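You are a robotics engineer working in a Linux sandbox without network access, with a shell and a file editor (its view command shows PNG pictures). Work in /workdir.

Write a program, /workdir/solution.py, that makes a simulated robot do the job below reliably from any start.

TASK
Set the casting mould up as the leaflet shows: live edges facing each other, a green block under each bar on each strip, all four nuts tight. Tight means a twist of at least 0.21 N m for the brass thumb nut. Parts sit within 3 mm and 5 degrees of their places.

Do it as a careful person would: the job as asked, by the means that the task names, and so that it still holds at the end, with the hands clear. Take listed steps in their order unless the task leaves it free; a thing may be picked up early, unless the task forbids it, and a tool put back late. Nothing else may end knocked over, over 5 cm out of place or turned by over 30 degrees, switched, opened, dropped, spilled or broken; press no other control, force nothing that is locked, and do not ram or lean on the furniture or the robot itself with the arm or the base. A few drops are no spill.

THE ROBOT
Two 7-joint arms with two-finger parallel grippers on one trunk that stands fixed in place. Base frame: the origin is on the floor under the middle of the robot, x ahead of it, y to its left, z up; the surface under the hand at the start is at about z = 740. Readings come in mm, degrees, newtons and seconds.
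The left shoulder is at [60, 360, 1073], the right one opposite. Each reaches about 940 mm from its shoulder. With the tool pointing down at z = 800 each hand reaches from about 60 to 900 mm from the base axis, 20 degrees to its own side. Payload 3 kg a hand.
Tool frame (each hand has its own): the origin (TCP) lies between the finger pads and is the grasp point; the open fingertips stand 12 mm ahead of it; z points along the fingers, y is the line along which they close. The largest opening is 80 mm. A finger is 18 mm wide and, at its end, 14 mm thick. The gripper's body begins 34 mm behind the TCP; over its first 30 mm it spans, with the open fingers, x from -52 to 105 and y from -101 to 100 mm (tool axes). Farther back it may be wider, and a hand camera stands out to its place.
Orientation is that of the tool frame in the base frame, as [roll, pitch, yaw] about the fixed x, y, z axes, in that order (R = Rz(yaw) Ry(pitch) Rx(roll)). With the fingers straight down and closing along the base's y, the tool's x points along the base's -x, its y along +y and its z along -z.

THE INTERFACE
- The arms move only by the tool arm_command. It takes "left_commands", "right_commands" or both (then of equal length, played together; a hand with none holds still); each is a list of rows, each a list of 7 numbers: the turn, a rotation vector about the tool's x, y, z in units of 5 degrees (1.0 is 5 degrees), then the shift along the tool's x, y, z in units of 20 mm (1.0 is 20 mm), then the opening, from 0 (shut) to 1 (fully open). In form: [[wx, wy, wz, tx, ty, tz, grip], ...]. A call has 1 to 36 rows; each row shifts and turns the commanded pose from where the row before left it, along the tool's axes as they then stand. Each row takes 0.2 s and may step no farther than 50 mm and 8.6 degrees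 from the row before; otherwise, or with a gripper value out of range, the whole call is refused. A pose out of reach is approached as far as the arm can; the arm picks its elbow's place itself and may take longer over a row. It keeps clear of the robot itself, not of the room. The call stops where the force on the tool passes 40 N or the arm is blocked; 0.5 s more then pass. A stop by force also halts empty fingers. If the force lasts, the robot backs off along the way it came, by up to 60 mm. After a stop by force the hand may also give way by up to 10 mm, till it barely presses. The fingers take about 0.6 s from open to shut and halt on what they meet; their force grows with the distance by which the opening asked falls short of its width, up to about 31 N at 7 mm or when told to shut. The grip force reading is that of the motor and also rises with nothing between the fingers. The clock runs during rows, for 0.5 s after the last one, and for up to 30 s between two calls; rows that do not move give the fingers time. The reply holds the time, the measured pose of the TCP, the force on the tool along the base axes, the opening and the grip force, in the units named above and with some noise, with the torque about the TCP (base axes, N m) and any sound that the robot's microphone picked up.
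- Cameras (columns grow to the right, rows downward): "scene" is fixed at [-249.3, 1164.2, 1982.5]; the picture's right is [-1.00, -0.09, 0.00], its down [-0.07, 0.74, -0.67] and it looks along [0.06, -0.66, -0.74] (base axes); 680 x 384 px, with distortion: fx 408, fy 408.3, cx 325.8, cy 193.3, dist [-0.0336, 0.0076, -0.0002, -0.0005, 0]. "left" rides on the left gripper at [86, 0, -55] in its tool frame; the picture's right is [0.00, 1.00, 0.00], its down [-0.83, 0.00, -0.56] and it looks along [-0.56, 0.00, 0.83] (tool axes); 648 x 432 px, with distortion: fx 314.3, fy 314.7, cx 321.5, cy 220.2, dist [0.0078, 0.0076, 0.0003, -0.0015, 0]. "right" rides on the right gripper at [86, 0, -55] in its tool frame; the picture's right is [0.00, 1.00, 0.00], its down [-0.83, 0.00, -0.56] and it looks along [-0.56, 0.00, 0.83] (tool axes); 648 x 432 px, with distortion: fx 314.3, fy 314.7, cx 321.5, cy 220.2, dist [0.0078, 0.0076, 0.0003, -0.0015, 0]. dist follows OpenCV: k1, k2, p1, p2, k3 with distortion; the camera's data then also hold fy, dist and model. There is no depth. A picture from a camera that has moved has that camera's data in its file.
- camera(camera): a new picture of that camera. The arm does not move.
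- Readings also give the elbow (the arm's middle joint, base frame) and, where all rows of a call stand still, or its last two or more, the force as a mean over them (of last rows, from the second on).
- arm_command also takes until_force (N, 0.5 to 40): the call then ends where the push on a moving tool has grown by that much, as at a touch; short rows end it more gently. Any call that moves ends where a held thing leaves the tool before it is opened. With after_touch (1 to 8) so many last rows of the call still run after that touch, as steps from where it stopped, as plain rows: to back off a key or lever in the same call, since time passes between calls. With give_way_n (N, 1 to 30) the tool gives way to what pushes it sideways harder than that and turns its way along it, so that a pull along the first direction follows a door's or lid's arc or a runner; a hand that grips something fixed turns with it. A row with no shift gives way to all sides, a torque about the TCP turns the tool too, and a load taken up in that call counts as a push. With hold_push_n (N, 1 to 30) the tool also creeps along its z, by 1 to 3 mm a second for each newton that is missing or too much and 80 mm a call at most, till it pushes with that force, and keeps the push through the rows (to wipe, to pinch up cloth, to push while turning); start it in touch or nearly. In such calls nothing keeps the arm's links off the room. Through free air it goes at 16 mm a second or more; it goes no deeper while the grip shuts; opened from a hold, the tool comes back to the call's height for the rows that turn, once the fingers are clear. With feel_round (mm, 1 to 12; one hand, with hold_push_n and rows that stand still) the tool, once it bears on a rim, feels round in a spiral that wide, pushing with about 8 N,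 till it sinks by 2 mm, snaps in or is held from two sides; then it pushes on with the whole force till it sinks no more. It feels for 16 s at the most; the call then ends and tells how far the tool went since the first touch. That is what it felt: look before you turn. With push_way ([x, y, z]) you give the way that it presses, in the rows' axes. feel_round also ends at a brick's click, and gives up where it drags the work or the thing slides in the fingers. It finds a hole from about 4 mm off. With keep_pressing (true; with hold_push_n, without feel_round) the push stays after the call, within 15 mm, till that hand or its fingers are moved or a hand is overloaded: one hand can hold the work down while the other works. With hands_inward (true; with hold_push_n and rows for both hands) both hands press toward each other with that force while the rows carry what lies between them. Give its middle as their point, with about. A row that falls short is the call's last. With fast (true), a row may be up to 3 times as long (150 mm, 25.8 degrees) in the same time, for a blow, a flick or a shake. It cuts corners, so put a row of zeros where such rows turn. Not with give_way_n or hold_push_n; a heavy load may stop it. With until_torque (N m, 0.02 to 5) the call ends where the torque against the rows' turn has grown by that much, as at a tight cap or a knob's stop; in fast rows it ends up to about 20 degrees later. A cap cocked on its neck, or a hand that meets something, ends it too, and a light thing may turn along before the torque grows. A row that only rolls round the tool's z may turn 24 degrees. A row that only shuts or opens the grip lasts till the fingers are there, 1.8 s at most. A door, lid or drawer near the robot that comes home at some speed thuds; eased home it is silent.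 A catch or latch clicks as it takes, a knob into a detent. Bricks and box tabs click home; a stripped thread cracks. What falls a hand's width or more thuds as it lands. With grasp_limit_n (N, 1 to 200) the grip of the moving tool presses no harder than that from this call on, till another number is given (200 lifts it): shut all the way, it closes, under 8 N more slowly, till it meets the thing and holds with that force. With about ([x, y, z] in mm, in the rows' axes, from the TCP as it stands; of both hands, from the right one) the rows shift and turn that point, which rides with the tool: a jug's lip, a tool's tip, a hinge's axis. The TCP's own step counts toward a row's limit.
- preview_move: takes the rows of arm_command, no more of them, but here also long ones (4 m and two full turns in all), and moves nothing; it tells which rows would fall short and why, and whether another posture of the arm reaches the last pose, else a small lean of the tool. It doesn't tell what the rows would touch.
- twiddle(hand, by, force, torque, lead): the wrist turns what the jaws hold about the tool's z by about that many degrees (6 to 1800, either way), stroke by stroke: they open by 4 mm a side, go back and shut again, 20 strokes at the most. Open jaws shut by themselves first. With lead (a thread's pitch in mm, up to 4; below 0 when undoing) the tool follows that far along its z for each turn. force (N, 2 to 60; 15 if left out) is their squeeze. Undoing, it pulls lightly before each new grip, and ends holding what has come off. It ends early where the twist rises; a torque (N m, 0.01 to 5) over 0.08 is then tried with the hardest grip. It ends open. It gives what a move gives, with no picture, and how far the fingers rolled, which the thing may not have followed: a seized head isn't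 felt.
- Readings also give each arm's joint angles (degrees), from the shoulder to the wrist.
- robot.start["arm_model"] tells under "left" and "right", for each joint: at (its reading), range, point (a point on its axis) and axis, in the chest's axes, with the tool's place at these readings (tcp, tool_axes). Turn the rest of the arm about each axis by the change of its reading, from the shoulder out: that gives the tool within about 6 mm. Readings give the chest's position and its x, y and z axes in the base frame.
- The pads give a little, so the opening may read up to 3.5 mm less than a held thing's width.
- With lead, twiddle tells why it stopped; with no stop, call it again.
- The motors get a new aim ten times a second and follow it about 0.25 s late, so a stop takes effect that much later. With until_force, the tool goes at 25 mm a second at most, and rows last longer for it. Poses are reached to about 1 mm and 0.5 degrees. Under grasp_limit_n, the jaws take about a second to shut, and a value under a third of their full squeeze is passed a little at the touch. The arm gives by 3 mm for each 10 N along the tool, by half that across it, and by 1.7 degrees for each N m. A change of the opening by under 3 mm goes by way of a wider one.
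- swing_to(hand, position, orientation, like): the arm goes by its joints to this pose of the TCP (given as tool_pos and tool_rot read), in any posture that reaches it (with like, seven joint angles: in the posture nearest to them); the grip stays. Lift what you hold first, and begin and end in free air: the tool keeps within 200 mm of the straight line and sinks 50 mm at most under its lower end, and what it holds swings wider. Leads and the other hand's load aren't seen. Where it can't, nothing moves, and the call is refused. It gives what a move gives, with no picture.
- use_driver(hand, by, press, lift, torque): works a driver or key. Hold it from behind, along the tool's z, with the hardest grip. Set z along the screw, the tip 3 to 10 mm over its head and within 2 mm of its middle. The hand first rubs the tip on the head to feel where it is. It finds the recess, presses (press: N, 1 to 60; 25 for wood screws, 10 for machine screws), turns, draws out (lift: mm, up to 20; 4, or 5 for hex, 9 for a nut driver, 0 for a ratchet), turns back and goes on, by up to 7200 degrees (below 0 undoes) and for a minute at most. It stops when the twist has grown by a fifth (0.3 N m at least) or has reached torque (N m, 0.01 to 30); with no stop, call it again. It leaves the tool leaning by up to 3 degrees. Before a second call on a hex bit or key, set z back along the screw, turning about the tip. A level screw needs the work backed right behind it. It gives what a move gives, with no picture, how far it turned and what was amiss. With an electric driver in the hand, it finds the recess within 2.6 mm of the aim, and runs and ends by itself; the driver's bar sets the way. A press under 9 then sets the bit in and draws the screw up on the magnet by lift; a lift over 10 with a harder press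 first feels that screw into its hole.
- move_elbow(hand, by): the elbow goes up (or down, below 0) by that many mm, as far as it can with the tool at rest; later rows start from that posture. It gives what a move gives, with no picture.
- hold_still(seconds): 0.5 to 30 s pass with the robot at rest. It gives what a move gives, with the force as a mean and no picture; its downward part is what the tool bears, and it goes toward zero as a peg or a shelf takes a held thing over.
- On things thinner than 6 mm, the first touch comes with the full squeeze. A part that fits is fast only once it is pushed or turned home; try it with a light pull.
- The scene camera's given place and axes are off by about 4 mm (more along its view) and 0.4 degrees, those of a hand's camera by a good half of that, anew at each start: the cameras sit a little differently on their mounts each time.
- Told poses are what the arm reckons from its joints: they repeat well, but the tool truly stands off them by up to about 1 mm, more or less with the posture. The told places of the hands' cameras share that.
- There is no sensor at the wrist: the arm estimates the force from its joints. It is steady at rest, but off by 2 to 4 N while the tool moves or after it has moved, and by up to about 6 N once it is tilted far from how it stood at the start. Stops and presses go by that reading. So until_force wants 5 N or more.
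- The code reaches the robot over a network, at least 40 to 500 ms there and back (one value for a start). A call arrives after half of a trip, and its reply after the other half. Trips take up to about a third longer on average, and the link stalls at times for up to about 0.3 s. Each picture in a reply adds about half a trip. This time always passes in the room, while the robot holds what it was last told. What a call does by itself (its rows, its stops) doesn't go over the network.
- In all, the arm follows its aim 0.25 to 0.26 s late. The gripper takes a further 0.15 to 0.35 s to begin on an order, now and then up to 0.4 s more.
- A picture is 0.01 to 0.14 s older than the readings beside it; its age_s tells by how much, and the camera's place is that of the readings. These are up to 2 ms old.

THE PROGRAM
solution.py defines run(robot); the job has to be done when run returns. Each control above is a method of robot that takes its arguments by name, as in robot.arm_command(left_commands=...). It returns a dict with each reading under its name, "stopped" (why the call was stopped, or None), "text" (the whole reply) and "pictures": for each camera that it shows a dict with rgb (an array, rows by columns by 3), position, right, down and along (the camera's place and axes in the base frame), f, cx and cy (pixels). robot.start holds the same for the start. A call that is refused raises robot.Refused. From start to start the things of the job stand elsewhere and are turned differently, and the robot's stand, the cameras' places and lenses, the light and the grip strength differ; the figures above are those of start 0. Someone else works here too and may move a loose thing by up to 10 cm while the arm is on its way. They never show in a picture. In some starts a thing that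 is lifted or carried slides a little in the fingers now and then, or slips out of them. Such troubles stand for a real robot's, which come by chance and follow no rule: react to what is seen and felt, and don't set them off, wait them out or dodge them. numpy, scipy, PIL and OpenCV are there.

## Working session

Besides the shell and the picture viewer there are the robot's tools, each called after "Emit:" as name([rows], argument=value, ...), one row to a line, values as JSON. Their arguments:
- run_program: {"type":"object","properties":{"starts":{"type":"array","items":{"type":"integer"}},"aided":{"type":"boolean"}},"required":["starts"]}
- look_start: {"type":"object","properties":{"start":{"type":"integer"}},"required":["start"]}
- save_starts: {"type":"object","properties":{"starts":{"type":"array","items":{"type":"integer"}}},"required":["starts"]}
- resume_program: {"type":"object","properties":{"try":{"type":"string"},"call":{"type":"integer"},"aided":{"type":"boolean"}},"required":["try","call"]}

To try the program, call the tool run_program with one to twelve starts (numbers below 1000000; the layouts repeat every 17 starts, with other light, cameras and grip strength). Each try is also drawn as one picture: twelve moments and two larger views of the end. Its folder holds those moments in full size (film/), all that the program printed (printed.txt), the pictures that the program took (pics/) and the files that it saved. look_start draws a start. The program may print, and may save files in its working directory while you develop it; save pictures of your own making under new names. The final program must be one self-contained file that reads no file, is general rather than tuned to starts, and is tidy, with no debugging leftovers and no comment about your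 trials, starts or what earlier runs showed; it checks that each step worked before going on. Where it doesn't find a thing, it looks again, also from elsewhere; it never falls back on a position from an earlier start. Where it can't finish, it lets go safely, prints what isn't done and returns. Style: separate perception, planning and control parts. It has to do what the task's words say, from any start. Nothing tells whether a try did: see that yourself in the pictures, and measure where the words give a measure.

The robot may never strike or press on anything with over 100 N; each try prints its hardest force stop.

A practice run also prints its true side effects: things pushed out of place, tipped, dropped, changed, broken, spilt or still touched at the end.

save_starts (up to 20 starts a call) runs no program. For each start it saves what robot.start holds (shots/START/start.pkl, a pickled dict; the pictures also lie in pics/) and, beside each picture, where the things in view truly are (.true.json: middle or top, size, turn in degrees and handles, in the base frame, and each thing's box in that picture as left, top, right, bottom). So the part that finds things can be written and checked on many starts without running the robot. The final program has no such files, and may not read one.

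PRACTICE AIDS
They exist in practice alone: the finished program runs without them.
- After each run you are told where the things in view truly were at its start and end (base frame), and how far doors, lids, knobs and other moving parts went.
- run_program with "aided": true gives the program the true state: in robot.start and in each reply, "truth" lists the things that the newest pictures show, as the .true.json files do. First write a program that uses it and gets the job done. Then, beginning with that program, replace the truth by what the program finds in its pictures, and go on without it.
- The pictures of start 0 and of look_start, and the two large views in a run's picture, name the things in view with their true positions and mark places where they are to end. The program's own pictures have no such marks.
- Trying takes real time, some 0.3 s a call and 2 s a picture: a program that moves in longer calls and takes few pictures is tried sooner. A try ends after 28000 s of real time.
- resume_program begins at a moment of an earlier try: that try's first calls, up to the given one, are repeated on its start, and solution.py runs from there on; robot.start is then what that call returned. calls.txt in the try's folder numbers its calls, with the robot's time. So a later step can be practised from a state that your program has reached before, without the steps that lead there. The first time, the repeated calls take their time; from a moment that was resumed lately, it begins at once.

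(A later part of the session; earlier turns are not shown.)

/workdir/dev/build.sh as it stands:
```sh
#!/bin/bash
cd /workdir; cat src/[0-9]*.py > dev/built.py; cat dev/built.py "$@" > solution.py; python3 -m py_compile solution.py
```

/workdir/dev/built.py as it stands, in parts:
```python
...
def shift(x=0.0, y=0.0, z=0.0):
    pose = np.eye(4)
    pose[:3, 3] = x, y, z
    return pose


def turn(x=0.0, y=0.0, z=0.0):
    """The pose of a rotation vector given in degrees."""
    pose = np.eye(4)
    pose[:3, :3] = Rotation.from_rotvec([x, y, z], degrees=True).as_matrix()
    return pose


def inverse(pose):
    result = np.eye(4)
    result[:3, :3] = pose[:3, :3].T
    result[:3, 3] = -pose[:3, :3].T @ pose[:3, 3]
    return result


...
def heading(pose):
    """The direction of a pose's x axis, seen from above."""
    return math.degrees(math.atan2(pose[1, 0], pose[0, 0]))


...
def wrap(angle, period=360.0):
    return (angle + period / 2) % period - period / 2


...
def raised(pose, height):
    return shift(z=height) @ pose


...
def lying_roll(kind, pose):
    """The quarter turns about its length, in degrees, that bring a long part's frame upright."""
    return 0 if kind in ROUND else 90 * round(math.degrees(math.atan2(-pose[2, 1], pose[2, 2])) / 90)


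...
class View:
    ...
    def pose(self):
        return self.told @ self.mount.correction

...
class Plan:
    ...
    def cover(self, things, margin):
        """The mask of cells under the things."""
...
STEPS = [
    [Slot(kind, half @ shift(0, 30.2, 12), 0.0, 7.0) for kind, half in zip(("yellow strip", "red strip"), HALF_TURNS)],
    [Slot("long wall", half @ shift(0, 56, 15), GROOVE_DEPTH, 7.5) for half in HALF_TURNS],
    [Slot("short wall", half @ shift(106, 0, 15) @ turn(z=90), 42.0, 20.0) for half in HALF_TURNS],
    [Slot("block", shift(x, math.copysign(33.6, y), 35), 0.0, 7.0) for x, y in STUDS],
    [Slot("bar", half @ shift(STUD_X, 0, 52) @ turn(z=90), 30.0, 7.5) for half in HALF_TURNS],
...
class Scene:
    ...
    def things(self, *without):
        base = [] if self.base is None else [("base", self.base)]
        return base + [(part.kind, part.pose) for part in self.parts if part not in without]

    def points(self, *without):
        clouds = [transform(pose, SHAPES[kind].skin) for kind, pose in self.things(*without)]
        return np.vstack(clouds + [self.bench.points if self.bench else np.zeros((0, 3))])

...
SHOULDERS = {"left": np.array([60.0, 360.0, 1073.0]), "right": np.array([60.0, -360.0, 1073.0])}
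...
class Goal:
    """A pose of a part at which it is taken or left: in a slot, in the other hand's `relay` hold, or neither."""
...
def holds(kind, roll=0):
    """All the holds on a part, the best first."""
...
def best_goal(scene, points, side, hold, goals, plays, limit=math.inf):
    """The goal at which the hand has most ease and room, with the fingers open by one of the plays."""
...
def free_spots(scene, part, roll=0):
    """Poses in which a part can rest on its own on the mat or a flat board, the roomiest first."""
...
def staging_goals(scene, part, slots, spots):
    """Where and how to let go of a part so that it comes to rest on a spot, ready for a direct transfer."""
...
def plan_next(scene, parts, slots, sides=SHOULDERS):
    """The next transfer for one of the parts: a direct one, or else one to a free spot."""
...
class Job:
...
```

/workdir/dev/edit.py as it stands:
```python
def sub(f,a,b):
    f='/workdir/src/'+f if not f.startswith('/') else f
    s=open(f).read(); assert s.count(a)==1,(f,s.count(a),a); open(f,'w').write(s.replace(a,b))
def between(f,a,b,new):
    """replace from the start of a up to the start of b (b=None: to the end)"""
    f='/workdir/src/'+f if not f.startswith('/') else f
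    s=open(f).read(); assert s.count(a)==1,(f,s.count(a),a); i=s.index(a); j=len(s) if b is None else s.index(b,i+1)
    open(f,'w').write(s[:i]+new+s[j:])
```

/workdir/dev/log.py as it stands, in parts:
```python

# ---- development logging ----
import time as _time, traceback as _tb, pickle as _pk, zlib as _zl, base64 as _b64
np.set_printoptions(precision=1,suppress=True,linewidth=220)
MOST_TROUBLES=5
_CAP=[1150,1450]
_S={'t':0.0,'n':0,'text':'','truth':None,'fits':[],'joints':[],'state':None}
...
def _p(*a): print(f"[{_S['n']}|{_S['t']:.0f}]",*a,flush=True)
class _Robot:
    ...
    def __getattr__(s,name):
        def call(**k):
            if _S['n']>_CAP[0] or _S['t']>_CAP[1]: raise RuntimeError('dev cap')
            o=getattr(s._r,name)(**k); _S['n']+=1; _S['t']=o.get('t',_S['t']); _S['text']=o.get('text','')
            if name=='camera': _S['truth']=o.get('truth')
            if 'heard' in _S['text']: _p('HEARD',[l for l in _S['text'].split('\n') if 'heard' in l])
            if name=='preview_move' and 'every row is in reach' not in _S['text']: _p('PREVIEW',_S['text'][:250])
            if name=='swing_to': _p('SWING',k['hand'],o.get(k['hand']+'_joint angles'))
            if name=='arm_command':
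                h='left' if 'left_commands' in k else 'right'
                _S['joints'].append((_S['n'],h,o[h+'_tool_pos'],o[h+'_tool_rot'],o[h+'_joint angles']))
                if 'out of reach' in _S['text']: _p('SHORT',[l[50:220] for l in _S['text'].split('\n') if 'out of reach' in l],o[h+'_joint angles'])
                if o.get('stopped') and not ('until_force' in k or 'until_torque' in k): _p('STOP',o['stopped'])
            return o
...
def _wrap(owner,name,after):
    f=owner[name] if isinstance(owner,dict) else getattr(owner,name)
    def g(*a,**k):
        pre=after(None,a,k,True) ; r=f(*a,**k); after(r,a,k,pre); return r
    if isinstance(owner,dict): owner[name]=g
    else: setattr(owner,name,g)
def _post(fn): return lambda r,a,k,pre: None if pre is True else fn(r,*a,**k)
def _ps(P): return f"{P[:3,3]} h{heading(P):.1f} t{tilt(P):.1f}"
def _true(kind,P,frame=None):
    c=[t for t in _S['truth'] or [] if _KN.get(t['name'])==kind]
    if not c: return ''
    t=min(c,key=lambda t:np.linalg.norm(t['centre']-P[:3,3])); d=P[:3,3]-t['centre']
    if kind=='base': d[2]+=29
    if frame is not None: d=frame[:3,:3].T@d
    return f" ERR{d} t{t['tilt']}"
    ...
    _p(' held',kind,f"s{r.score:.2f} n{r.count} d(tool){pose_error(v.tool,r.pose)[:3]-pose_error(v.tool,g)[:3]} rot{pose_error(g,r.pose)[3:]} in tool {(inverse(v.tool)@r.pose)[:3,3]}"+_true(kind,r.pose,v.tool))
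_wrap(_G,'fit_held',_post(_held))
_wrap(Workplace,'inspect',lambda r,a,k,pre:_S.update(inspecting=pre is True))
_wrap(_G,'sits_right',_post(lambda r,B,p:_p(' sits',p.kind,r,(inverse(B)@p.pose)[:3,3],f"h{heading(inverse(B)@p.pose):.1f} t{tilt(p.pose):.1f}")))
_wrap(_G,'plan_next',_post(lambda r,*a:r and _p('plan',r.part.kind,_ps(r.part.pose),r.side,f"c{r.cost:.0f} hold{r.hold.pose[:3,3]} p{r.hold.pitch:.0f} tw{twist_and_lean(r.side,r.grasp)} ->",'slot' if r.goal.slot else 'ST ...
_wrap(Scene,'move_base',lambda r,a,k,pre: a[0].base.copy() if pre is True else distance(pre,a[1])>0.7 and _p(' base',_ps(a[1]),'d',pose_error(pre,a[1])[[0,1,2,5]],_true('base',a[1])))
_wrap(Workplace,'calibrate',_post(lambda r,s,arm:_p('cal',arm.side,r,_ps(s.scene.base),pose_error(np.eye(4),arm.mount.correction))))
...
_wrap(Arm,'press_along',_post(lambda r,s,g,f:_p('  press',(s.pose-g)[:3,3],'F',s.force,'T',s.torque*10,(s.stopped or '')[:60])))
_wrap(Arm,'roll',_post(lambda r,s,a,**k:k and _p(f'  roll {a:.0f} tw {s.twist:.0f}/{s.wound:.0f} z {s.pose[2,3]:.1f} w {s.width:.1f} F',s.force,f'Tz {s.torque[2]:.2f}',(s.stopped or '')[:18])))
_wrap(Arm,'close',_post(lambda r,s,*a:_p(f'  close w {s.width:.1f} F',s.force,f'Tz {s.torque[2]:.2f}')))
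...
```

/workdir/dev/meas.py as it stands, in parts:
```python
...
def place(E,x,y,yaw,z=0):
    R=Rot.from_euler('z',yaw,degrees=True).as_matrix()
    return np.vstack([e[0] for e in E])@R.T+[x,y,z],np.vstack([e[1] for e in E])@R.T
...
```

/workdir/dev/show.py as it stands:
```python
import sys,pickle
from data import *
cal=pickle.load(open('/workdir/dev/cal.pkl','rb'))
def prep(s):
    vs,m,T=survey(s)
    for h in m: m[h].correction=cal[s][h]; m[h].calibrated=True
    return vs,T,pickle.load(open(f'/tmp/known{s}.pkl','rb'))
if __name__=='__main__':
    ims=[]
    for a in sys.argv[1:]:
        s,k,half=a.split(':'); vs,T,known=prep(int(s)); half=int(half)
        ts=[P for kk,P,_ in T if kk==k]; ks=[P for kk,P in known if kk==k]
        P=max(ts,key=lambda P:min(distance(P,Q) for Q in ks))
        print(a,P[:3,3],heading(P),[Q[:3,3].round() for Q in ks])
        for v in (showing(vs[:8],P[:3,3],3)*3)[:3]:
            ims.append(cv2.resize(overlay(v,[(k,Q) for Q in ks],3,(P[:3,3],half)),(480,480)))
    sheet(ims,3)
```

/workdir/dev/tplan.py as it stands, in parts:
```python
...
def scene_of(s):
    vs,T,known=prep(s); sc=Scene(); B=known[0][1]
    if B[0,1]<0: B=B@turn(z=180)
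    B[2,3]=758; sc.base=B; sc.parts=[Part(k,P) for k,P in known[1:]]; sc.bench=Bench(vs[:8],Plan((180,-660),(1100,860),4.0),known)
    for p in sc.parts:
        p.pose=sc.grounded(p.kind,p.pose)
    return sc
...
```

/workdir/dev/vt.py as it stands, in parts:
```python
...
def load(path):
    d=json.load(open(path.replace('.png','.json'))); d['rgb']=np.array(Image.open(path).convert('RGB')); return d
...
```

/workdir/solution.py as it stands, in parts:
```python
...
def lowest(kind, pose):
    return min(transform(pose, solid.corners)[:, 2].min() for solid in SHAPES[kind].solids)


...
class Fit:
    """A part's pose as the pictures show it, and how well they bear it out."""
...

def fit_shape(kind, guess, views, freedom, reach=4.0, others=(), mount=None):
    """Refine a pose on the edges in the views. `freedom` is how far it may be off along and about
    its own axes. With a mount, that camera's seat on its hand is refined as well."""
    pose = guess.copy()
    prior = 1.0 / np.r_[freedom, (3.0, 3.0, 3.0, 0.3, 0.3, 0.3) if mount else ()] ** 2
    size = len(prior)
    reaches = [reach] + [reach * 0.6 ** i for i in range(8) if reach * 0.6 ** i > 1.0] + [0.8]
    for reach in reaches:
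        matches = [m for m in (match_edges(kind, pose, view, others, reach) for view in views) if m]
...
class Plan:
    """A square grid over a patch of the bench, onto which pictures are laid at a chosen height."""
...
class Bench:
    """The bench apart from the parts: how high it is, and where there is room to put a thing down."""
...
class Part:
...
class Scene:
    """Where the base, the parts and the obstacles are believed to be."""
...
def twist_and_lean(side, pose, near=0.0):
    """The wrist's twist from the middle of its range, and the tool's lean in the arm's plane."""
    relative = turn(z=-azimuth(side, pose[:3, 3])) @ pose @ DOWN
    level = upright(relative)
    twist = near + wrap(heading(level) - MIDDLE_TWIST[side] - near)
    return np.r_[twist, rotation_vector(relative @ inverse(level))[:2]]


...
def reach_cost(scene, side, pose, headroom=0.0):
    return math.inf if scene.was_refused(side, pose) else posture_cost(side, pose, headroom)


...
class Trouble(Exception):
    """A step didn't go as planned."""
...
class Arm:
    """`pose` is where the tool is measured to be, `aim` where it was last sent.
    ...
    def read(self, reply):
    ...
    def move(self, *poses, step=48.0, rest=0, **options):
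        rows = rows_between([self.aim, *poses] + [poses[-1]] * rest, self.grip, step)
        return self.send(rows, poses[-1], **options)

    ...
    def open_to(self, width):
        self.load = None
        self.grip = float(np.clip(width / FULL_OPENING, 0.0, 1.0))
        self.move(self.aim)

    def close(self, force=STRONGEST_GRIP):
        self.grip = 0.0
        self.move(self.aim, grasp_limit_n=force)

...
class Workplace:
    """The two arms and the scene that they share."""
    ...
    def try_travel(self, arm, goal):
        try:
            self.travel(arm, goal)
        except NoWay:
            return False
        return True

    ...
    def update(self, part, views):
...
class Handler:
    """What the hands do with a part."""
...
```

```bash
cd /workdir/dev && cat > t15.py <<'E'
from tplan import *
np.set_printoptions(precision=0,suppress=True,linewidth=200)
def one(s):
    sc=scene_of(s); out=[]; rng=np.random.default_rng(s)
    for step in STEPS[:3]:
        for slot in step:
            p=[p for p in sc.parts if p.kind==slot.kind and not p.slot][0]; keep=p.pose; goal=sc.base@slot.pose
            if 'wall' in p.kind:
                n=0
                for it in range(12):
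                    u=rng.uniform(0.05,1); xy=keep[:2,3]+(goal-keep)[:2,3]*u+rng.normal(0,20,2)
                    h=heading(keep)+u*wrap(heading(goal)-heading(keep),180)+rng.normal(0,10)
                    P=shift(*xy,746)@turn(z=h)@turn(x=rng.choice([90,-90]))
                    under=sc.bench.plan.cover([(p.kind,P)],0); hs=sc.bench.height[under]
                    if (under&sc.bench.plan.cover(sc.things(p),0)).any() or hs.max()>750: continue
                    p.pose=raised(P,hs.max()-740); n+=1
                    tr=plan_next(sc,[p],step); res='direct' if tr and tr.goal.relay else 'stage' if tr else 'NONE'
                    if not tr:
                        pts=sc.points(); src=any(best_goal(sc,pts,sd,hd,[Goal(p.pose)],(16.,10.,6.)) for hd in holds(p.kind,lying_roll(p.kind,p.pose)) for sd in SHOULDERS)
                        res+=f' source {src} goals {len(staging_goals(sc,p,step,free_spots(sc,p,90)))} spots {len(free_spots(sc,p,90))}'
                    out.append(f'{s} {p.kind} {p.pose[:3,3]} in base {(inverse(sc.base)@p.pose)[:2,3]} h{heading(inverse(sc.base)@p.pose):.0f} {res}')
                    if n==1: break
            p.slot,p.pose=slot,goal
    return '\n'.join(out)
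if __name__=='__main__':
    with Pool(2) as p:
        for o in p.imap(one,[int(a) for a in sys.argv[1:]]): print(o,flush=True)
E
time python3 t15.py 1 2 3 5 6 7 8 9 10 11 12 13 14 15 16
```

```text
1 long wall [508. 188. 755.] in base [-216.  -28.] h-90 direct
1 long wall [504. 278. 755.] in base [-306.  -32.] h180 direct
1 short wall [322. 312. 755.] in base [-340. -213.] h-157 direct
1 short wall [460. 246. 755.] in base [-274.  -75.] h80 direct
2 long wall [609. 190. 755.] in base [-195.  -36.] h111 direct
2 short wall [505. 364. 755.] in base [-364. -147.] h-171 direct
2 short wall [629. 224. 755.] in base [-229.  -17.] h-109 direct
3 short wall [364.  72. 746.] in base [ -48. -164.] h-108 direct
3 short wall [397. 330. 755.] in base [-305. -126.] h-141 direct
5 short wall [627. 519. 755.] in base [-352.  172.] h95 direct
5 short wall [698. 392. 755.] in base [-210.  202.] h82 direct
6 long wall [477. 359. 755.] in base [-67. 281.] h38 direct
6 short wall [538. 300. 755.] in base [ 11. 249.] h110 direct
6 short wall [356. 519. 755.] in base [-239.  385.] h126 direct
7 long wall [546. 285. 755.] in base [-29. 201.] h-172 direct
7 short wall [711. 394. 755.] in base [107. 345.] h143 direct
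7 short wall [484. 297. 755.] in base [-92. 199.] h128 direct
8 long wall [526. 242. 755.] in base [-207.   22.] h87 direct
8 short wall [578. 312. 755.] in base [-274.   78.] h117 direct
8 short wall [601. 236. 755.] in base [-196.   96.] h94 direct
9 long wall [545. 355. 755.] in base [-177.  -14.] h-83 direct
9 short wall [602. 421. 755.] in base [-245.   41.] h139 direct
9 short wall [602. 374. 755.] in base [-197.   42.] h101 direct
10 long wall [483. 426. 755.] in base [-233.  -11.] h113 direct
10 long wall [332. 391. 755.] in base [-192. -161.] h5 direct
10 short wall [423. 418. 755.] in base [-223.  -71.] h137 direct
10 short wall [547. 469. 755.] in base [-278.   51.] h-127 direct
11 long wall [614. 129. 746.] in base [-33. 156.] h176 NONE source False goals 4 spots 8
11 long wall [313. 101. 746.] in base [   1. -144.] h169 direct
11 short wall [307. 391. 755.] in base [-290. -156.] h-169 direct
11 short wall [582. 350. 755.] in base [-253.  119.] h-112 direct
12 long wall [445. 232. 755.] in base [-201.  -31.] h-65 direct
12 long wall [435. 366. 755.] in base [-334.  -41.] h-174 direct
12 short wall [594. 375. 755.] in base [-344.  118.] h102 direct
12 short wall [312. 186. 755.] in base [-155. -163.] h150 direct
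13 long wall [366. 391. 755.] in base [-363.  -82.] h-165 direct
13 long wall [483. 255. 755.] in base [-214.   17.] h-111 direct
13 short wall [682. 184. 746.] in base [-118.  206.] h108 stage
13 short wall [487. 227. 755.] in base [-186.   17.] h101 direct
14 long wall [560. 280. 755.] in base [-257.  -30.] h86 direct
14 short wall [742. 227. 755.] in base [-206.  152.] h102 direct
14 short wall [577. 237. 755.] in base [-215.  -13.] h112 direct
15 long wall [511. 365. 755.] in base [-439.  -92.] h115 direct
15 short wall [430. -18. 746.] in base [ -53. -155.] h-158 direct
15 short wall [660. 206. 755.] in base [-287.   64.] h-97 direct
16 short wall [581. 275. 755.] in base [-194.  -16.] h85 direct
16 short wall [605. 304. 755.] in base [-224.    6.] h90 direct
real	0m36.988s
user	1m10.775s
sys	0m0.853s
```

```bash
cd /workdir/dev && python3 - <<'E'
from edit import *
L='/workdir/dev/log.py'
sub(L,"_CAP=[1150,1450]","_CAP=[1300,1800]")
sub(L,"MOST_TROUBLES=5","MOST_TROUBLES=7")
sub(L,"'slot' if r.goal.slot else 'STAGE'","'slot' if r.goal.slot else 'RELAY' if r.goal.relay else 'STAGE'")
sub(L,"_wrap(Scene,'move_base'","""_wrap(_G,'plan_onward',_post(lambda r,*a:_p('onward',r and ('slot' if r.slot else 'RELAY' if r.relay else 'STAGE',r.pose[:3,3]))))
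_wrap(_G,'search',_post(lambda r,k,*a:len(a)>4 and a[5] and _p(' search',k,[f"{_ps(f.pose)} r{lying_roll(k,f.pose)} s{f.score:.2f}"+_true(k,f.pose) for f in r])))
_wrap(Arm,'take',_post(lambda r,s,p,P,h:_p('  take',s.side,s.hold.pose[:3,3],'planned',h.pose[:3,3],'J',s.joints)))
_wrap(Scene,'move_base'""")
sub(L,"lambda r,s,a,**k:k and _p(","lambda r,s,a,pace=23,**k:pace<20 and _p(")
E
cat > drop.py <<'E'

# ---- injected drops ----
import random as _rd
_DROPS={'long wall':(20,),'short wall':(20,),'red strip':(58,)}
_seat=Handler.seat
def _dropping(self,arm,goal):
    k=arm.load.kind
    if _DROPS.get(k):
        roll=_DROPS[k][0]; _DROPS[k]=_DROPS[k][1:]
        rng=_rd.Random(int(self.scene.base[0,3])+len(k)+len(_DROPS[k]))
        tool=goal.pose@arm.hold.pose
        for i in range(40):
            u=rng.uniform(*_SHARE); P=arm.aim.copy(); P[:2,3]+=u*(tool-P)[:2,3]; P[2,3]=850+roll*0.9
            P=P@turn(x=roll*rng.choice((-1,1)))
            if i>20: P=turn(z=rng.uniform(-60,60))@P; P[:2,3]=(arm.aim+u*(tool-arm.aim))[:2,3]; P[2,3]=860+roll*0.9
            if reach_cost(self.scene,arm.side,P)<99 and self.place.try_travel(arm,P):
                part=arm.load; _p('DROP',k,_ps(part.pose)); arm.open_to(60); arm.move(arm.aim,rest=3); arm.close(); arm.load=part
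                raise Trouble('injected drop')
    return _seat(self,arm,goal)
Handler.seat=_dropping
_SHARE=(0.1,0.55)
E
cat > short1.py <<'E'
_ALL=list(STEPS); STEPS[:]=[[_ALL[1][0]],[_ALL[2][0]],[_ALL[0][1]]]
Scene.stud_of=lambda s,p:None
Workplace.inspect=lambda s:None
MOST_TROUBLES=6; _CAP[:]=[520,620]
E
./build.sh dev/log.py dev/drop.py dev/short1.py; cd ..; python3 -m pyflakes solution.py 2>/dev/null | head
```

```text
(no output)
```

```bash
cd /workdir/dev && cat > mock.py <<'E'
"""smoke test: runs solution.py on a kinematic stand-in with perfect perception. usage: mock.py LAYOUT"""
import sys,os,importlib.util,time
from tplan import scene_of
import numpy as np
from scipy.spatial.transform import Rotation as R
src=open('/workdir/solution.py').read(); os.makedirs('/tmp/mock',exist_ok=True); os.chdir('/tmp/mock')
cut=src.find('# ---- development logging'); cut=len(src) if cut<0 else cut
import types; M=types.ModuleType('sol'); sys.modules['sol']=M; G=M.__dict__
exec(compile(src[:cut],'solution.py','exec'),G)
S=scene_of(int(sys.argv[1]))
class Bot:
    class Refused(Exception): pass
    def __init__(s):
        s.P={'left':M.shift(602,310,1104)@M.DOWN,'right':M.shift(593,-175,1011)@M.DOWN}; s.w={h:80. for h in s.P}; s.tw={h:M.twist_and_lean(h,s.P[h])[0] for h in s.P}; s.t=0; s.n=0; s.start=s.rep()
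    def rep(s):
        o={'t':s.t,'text':'every row is in reach','stopped':None}
        for h,P in s.P.items():
            o.update({h+'_tool_pos':P[:3,3].tolist(),h+'_tool_rot':R.from_matrix(P[:3,:3]).as_euler('xyz',degrees=True).tolist(),h+'_force':[0,0,0],h+'_torque':[0,0,0],h+'_width':s.w[h],h+'_joint angles':[0]*6+[s.tw[h]*(1 if h=='left' else -1)-45]})
        return o
    def arm_command(s,left_commands=None,right_commands=None,**k):
        s.n+=1
        for h,rows in (('left',left_commands),('right',right_commands)):
            if not rows: continue
            assert 1<=len(rows)<=36
            for r in rows:
                r=np.array(r); a=np.linalg.norm(r[:3])*5
                assert np.linalg.norm(r[3:6])*20<=50 and (a<=8.6 or a<=24 and not r[:2].any() and not r[3:6].any()) and 0<=r[6]<=1,r
                s.P[h]=s.P[h]@M.shift(*r[3:6]*20)@M.turn(*r[:3]*5); s.tw[h]=M.twist_and_lean(h,s.P[h],s.tw[h])[0]; s.t+=.2
                s.w[h]=r[6]*80 if r[6] else 26.5+s.n%2*1.5
        s.t+=.7; return s.rep()
    def preview_move(s,**k): return s.rep()
    def hold_still(s,**k): return s.rep()
    def camera(s,**k): return s.rep()
def explore(self):
    sc=self.scene; sc.base=S.base; sc.bench=M.Bench.__new__(M.Bench); vars(sc.bench).update(vars(S.bench)); sc.bench.plan=M.Plan(*M.BENCH_AREA,4.0)
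    sc.parts=[M.Part(p.kind,p.pose) for p in S.parts]
def find_again(self,part):
    part.lost=False; P=M.shift(*part.pose[:2,3],760)@M.turn(z=M.heading(part.pose))@M.turn(x=0 if part.kind in M.ROUND else 180 if 'strip' in part.kind else 90)
    part.pose=M.raised(P,749-M.lowest(part.kind,P))
class V:
    def __init__(s,arm): s.tool=s.told=arm.pose; s.opening=arm.width; s.mount=arm.mount
M.Workplace.explore=explore; M.Workplace.find_again=find_again; M.Arm.look=lambda s:V(s); M.Arm.holds_width=lambda s,w:not G.get('_S',{}).pop('empty',0)
G['fit_shape']=lambda k,g,*a,**kw:M.Fit(g,.9,50,score=.9); G['confirm']=G['fit_held']=G['fit_shape']
exec(compile('\n'*src[:cut].count('\n')+src[cut:],'solution.py','exec'),G)
b=Bot(); t=time.time(); G['run'](b); print('sim',round(b.t),'real',round(time.time()-t))
E
sed -i "s/arm.close(); arm.load=part/arm.close(); arm.load=part; _S['empty']=1/" drop.py && ./build.sh dev/log.py dev/drop.py dev/short1.py && python3 mock.py 1 | grep -v "^ *$" | cut -c1-170 | grep -v "held\|lower\|close"
```

```text
[0|0] plan long wall [500.2 194.1 770. ] h-179.9 t0.0 right c9 hold[ 0.  0. 23.] p0 tw[-96.5  -0.   -0. ] -> slot [591.  -28.4 773. ]
[6|8]  confirm long wall [500.2 194.1 770. ] h-179.9 t0.0 s0.90 d[0. 0. 0. 0. 0. 0.]
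[6|8] plan long wall [500.2 194.1 770. ] h-179.9 t0.0 right c9 hold[ 0.  0. 23.] p0 tw[-96.5  -0.   -0. ] -> slot [591.  -28.4 773. ]
[10|13]   take right [-0.  0. 23.] planned [ 0.  0. 23.] J [ 0.   0.   0.   0.   0.   0.  51.5]
[13|16] DROP long wall [536.5  97.4 846.4] h-179.9 t20.0
injected drop
[19|22] plan long wall [518.5 376.3 770. ] h93.3 t0.0 left c14 hold[ 0.  0. 23.] p0 tw[136.2   0.    0. ] -> slot [591.  -28.4 773. ]
[25|33]  confirm long wall [518.5 376.3 770. ] h93.3 t0.0 s0.90 d[0. 0. 0. 0. 0. 0.]
[25|33] plan long wall [518.5 376.3 770. ] h93.3 t0.0 left c14 hold[ 0.  0. 23.] p0 tw[136.2   0.    0. ] -> slot [591.  -28.4 773. ]
[29|38]   take left [-0.  0. 23.] planned [ 0.  0. 23.] J [ 0.   0.   0.   0.   0.   0.  91.2]
[39|56] plan short wall [424.8 314.2 770. ] h0.1 t0.0 left c6 hold[ 0.  0. 23.] p0 tw[52.3  0.   0. ] -> slot [ 534.9 -134.3  772.9]
[43|62]  confirm short wall [424.8 314.2 770. ] h0.1 t0.0 s0.90 d[0. 0. 0. 0. 0. 0.]
[43|62] plan short wall [424.8 314.2 770. ] h0.1 t0.0 left c6 hold[ 0.  0. 23.] p0 tw[52.3  0.   0. ] -> slot [ 534.9 -134.3  772.9]
[47|68]   take left [ 0.  0. 23.] planned [ 0.  0. 23.] J [0.  0.  0.  0.  0.  0.  7.3]
[50|71] DROP short wall [446.5 233.8 846.4] h0.1 t20.0
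injected drop
[56|77] plan short wall [315.6 356.  761. ] h103.3 t0.0 right c7 hold[ 0.  0. 23.] p0 tw[-12.1   0.   -0. ] -> slot [ 534.9 -134.3  772.9]
[62|88]  confirm short wall [315.6 356.  761. ] h103.3 t0.0 s0.90 d[0. 0. 0. 0. 0. 0.]
[62|88] plan short wall [315.6 356.  761. ] h103.3 t0.0 right c7 hold[ 0.  0. 23.] p0 tw[-12.1   0.   -0. ] -> slot [ 534.9 -134.3  772.9]
[66|94]   take right [-0. -0. 23.] planned [ 0.  0. 23.] J [  0.    0.    0.    0.    0.    0.  -32.9]
[74|110] plan red strip [ 493.1 -248.1  761. ] h173.9 t0.0 right c11 hold[-8.   0.9  5. ] p0 tw[114.9   0.    0. ] -> slot [504.8 -28.3 770. ]
[78|116]  confirm red strip [ 493.1 -248.1  761. ] h173.9 t0.0 s0.90 d[0. 0. 0. 0. 0. 0.]
[78|116] plan red strip [ 493.1 -248.1  761. ] h173.9 t0.0 right c11 hold[-8.   0.9  5. ] p0 tw[114.9   0.    0. ] -> slot [504.8 -28.3 770. ]
[82|122]   take right [-8.   0.9  5. ] planned [-8.   0.9  5. ] J [   0.     0.     0.     0.     0.     0.  -159.9]
The mould is set up and all four nuts are tight.
[94|140] END
sim 140 real 7
```

```bash
cd /workdir/dev && sed -i "s/'red strip':(58,)/'red strip':(53,)/" drop.py && cat >> short1.py <<'E'
_cands=Job.candidates
Job.candidates=lambda s,slots:[p for p in _cands(s,slots) if lying_roll(p.kind,p.pose)] or _cands(s,slots)
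E
./build.sh dev/log.py dev/drop.py dev/short1.py && python3 mock.py 1 | grep -v "^ *$" | cut -c1-170 | grep -v "held\|lower\|close\|confirm"; ./build.sh dev/log.py; for s in 3 8; do python3 mock.py $s | grep -v "^ *$" | tail -4 | cut -c1-200; done
```

```text
[0|0] plan long wall [500.2 194.1 770. ] h-179.9 t0.0 right c9 hold[ 0.  0. 23.] p0 tw[-96.5  -0.   -0. ] -> slot [591.  -28.4 773. ]
[6|8] plan long wall [500.2 194.1 770. ] h-179.9 t0.0 right c9 hold[ 0.  0. 23.] p0 tw[-96.5  -0.   -0. ] -> slot [591.  -28.4 773. ]
[10|13]   take right [-0.  0. 23.] planned [ 0.  0. 23.] J [ 0.   0.   0.   0.   0.   0.  51.5]
[13|16] DROP long wall [536.5  97.4 846.4] h-179.9 t20.0
injected drop
there is no way to take a long wall
there is no way to take a long wall
there is no way to take a long wall
there is no way to take a long wall
there is no way to take a long wall
there is no way to take a long wall
Not done, still to be placed or tightened: long wall, short wall, red strip
[57|70] END
sim 70 real 16
[412|742]   roll 30 tw -84/-84 z 833.0 w 28.0 F [0. 0. 0.] Tz 0.00 
The mould is set up and all four nuts are tight.
[420|756] END
sim 756 real 24
[414|747]   roll 30 tw -112/-112 z 833.0 w 28.0 F [0. 0. 0.] Tz 0.00 
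The mould is set up and all four nuts are tight.
[422|761] END
sim 761 real 36
```

```bash
cd /workdir && wc -l src/*.py dev/*.py
```

```text
    17 src/00_head.py
   279 src/10_geometry.py
   331 src/20_vision.py
   248 src/30_search.py
   113 src/35_bench.py
   573 src/40_planning.py
   161 src/50_arm.py
   419 src/60_skills.py
   139 src/70_job.py
  2280 dev/built.py
    36 dev/data.py
    24 dev/dbg.py
    21 dev/drop.py
     8 dev/edit.py
    31 dev/exp0.py
    78 dev/exp1.py
    17 dev/exp2.py
    28 dev/exp3.py
    13 dev/exp4.py
    15 dev/fits.py
    12 dev/gaps.py
    31 dev/lib0.py
    88 dev/log.py
    71 dev/meas.py
    45 dev/mock.py
     9 dev/mont.py
    17 dev/nutlog.py
    14 dev/plans.py
     6 dev/short1.py
    17 dev/show.py
    12 dev/t1.py
    15 dev/t10.py
    17 dev/t11.py
    18 dev/t12.py
    22 dev/t13.py
     8 dev/t14.py
    27 dev/t15.py
    16 dev/t2.py
     7 dev/t3.py
    15 dev/t4.py
    18 dev/t5.py
    12 dev/t6.py
    19 dev/t7.py
     9 dev/t8.py
    12 dev/t9.py
    33 dev/tdet.py
    35 dev/tplan.py
    14 dev/vt.py
  5450 total
```

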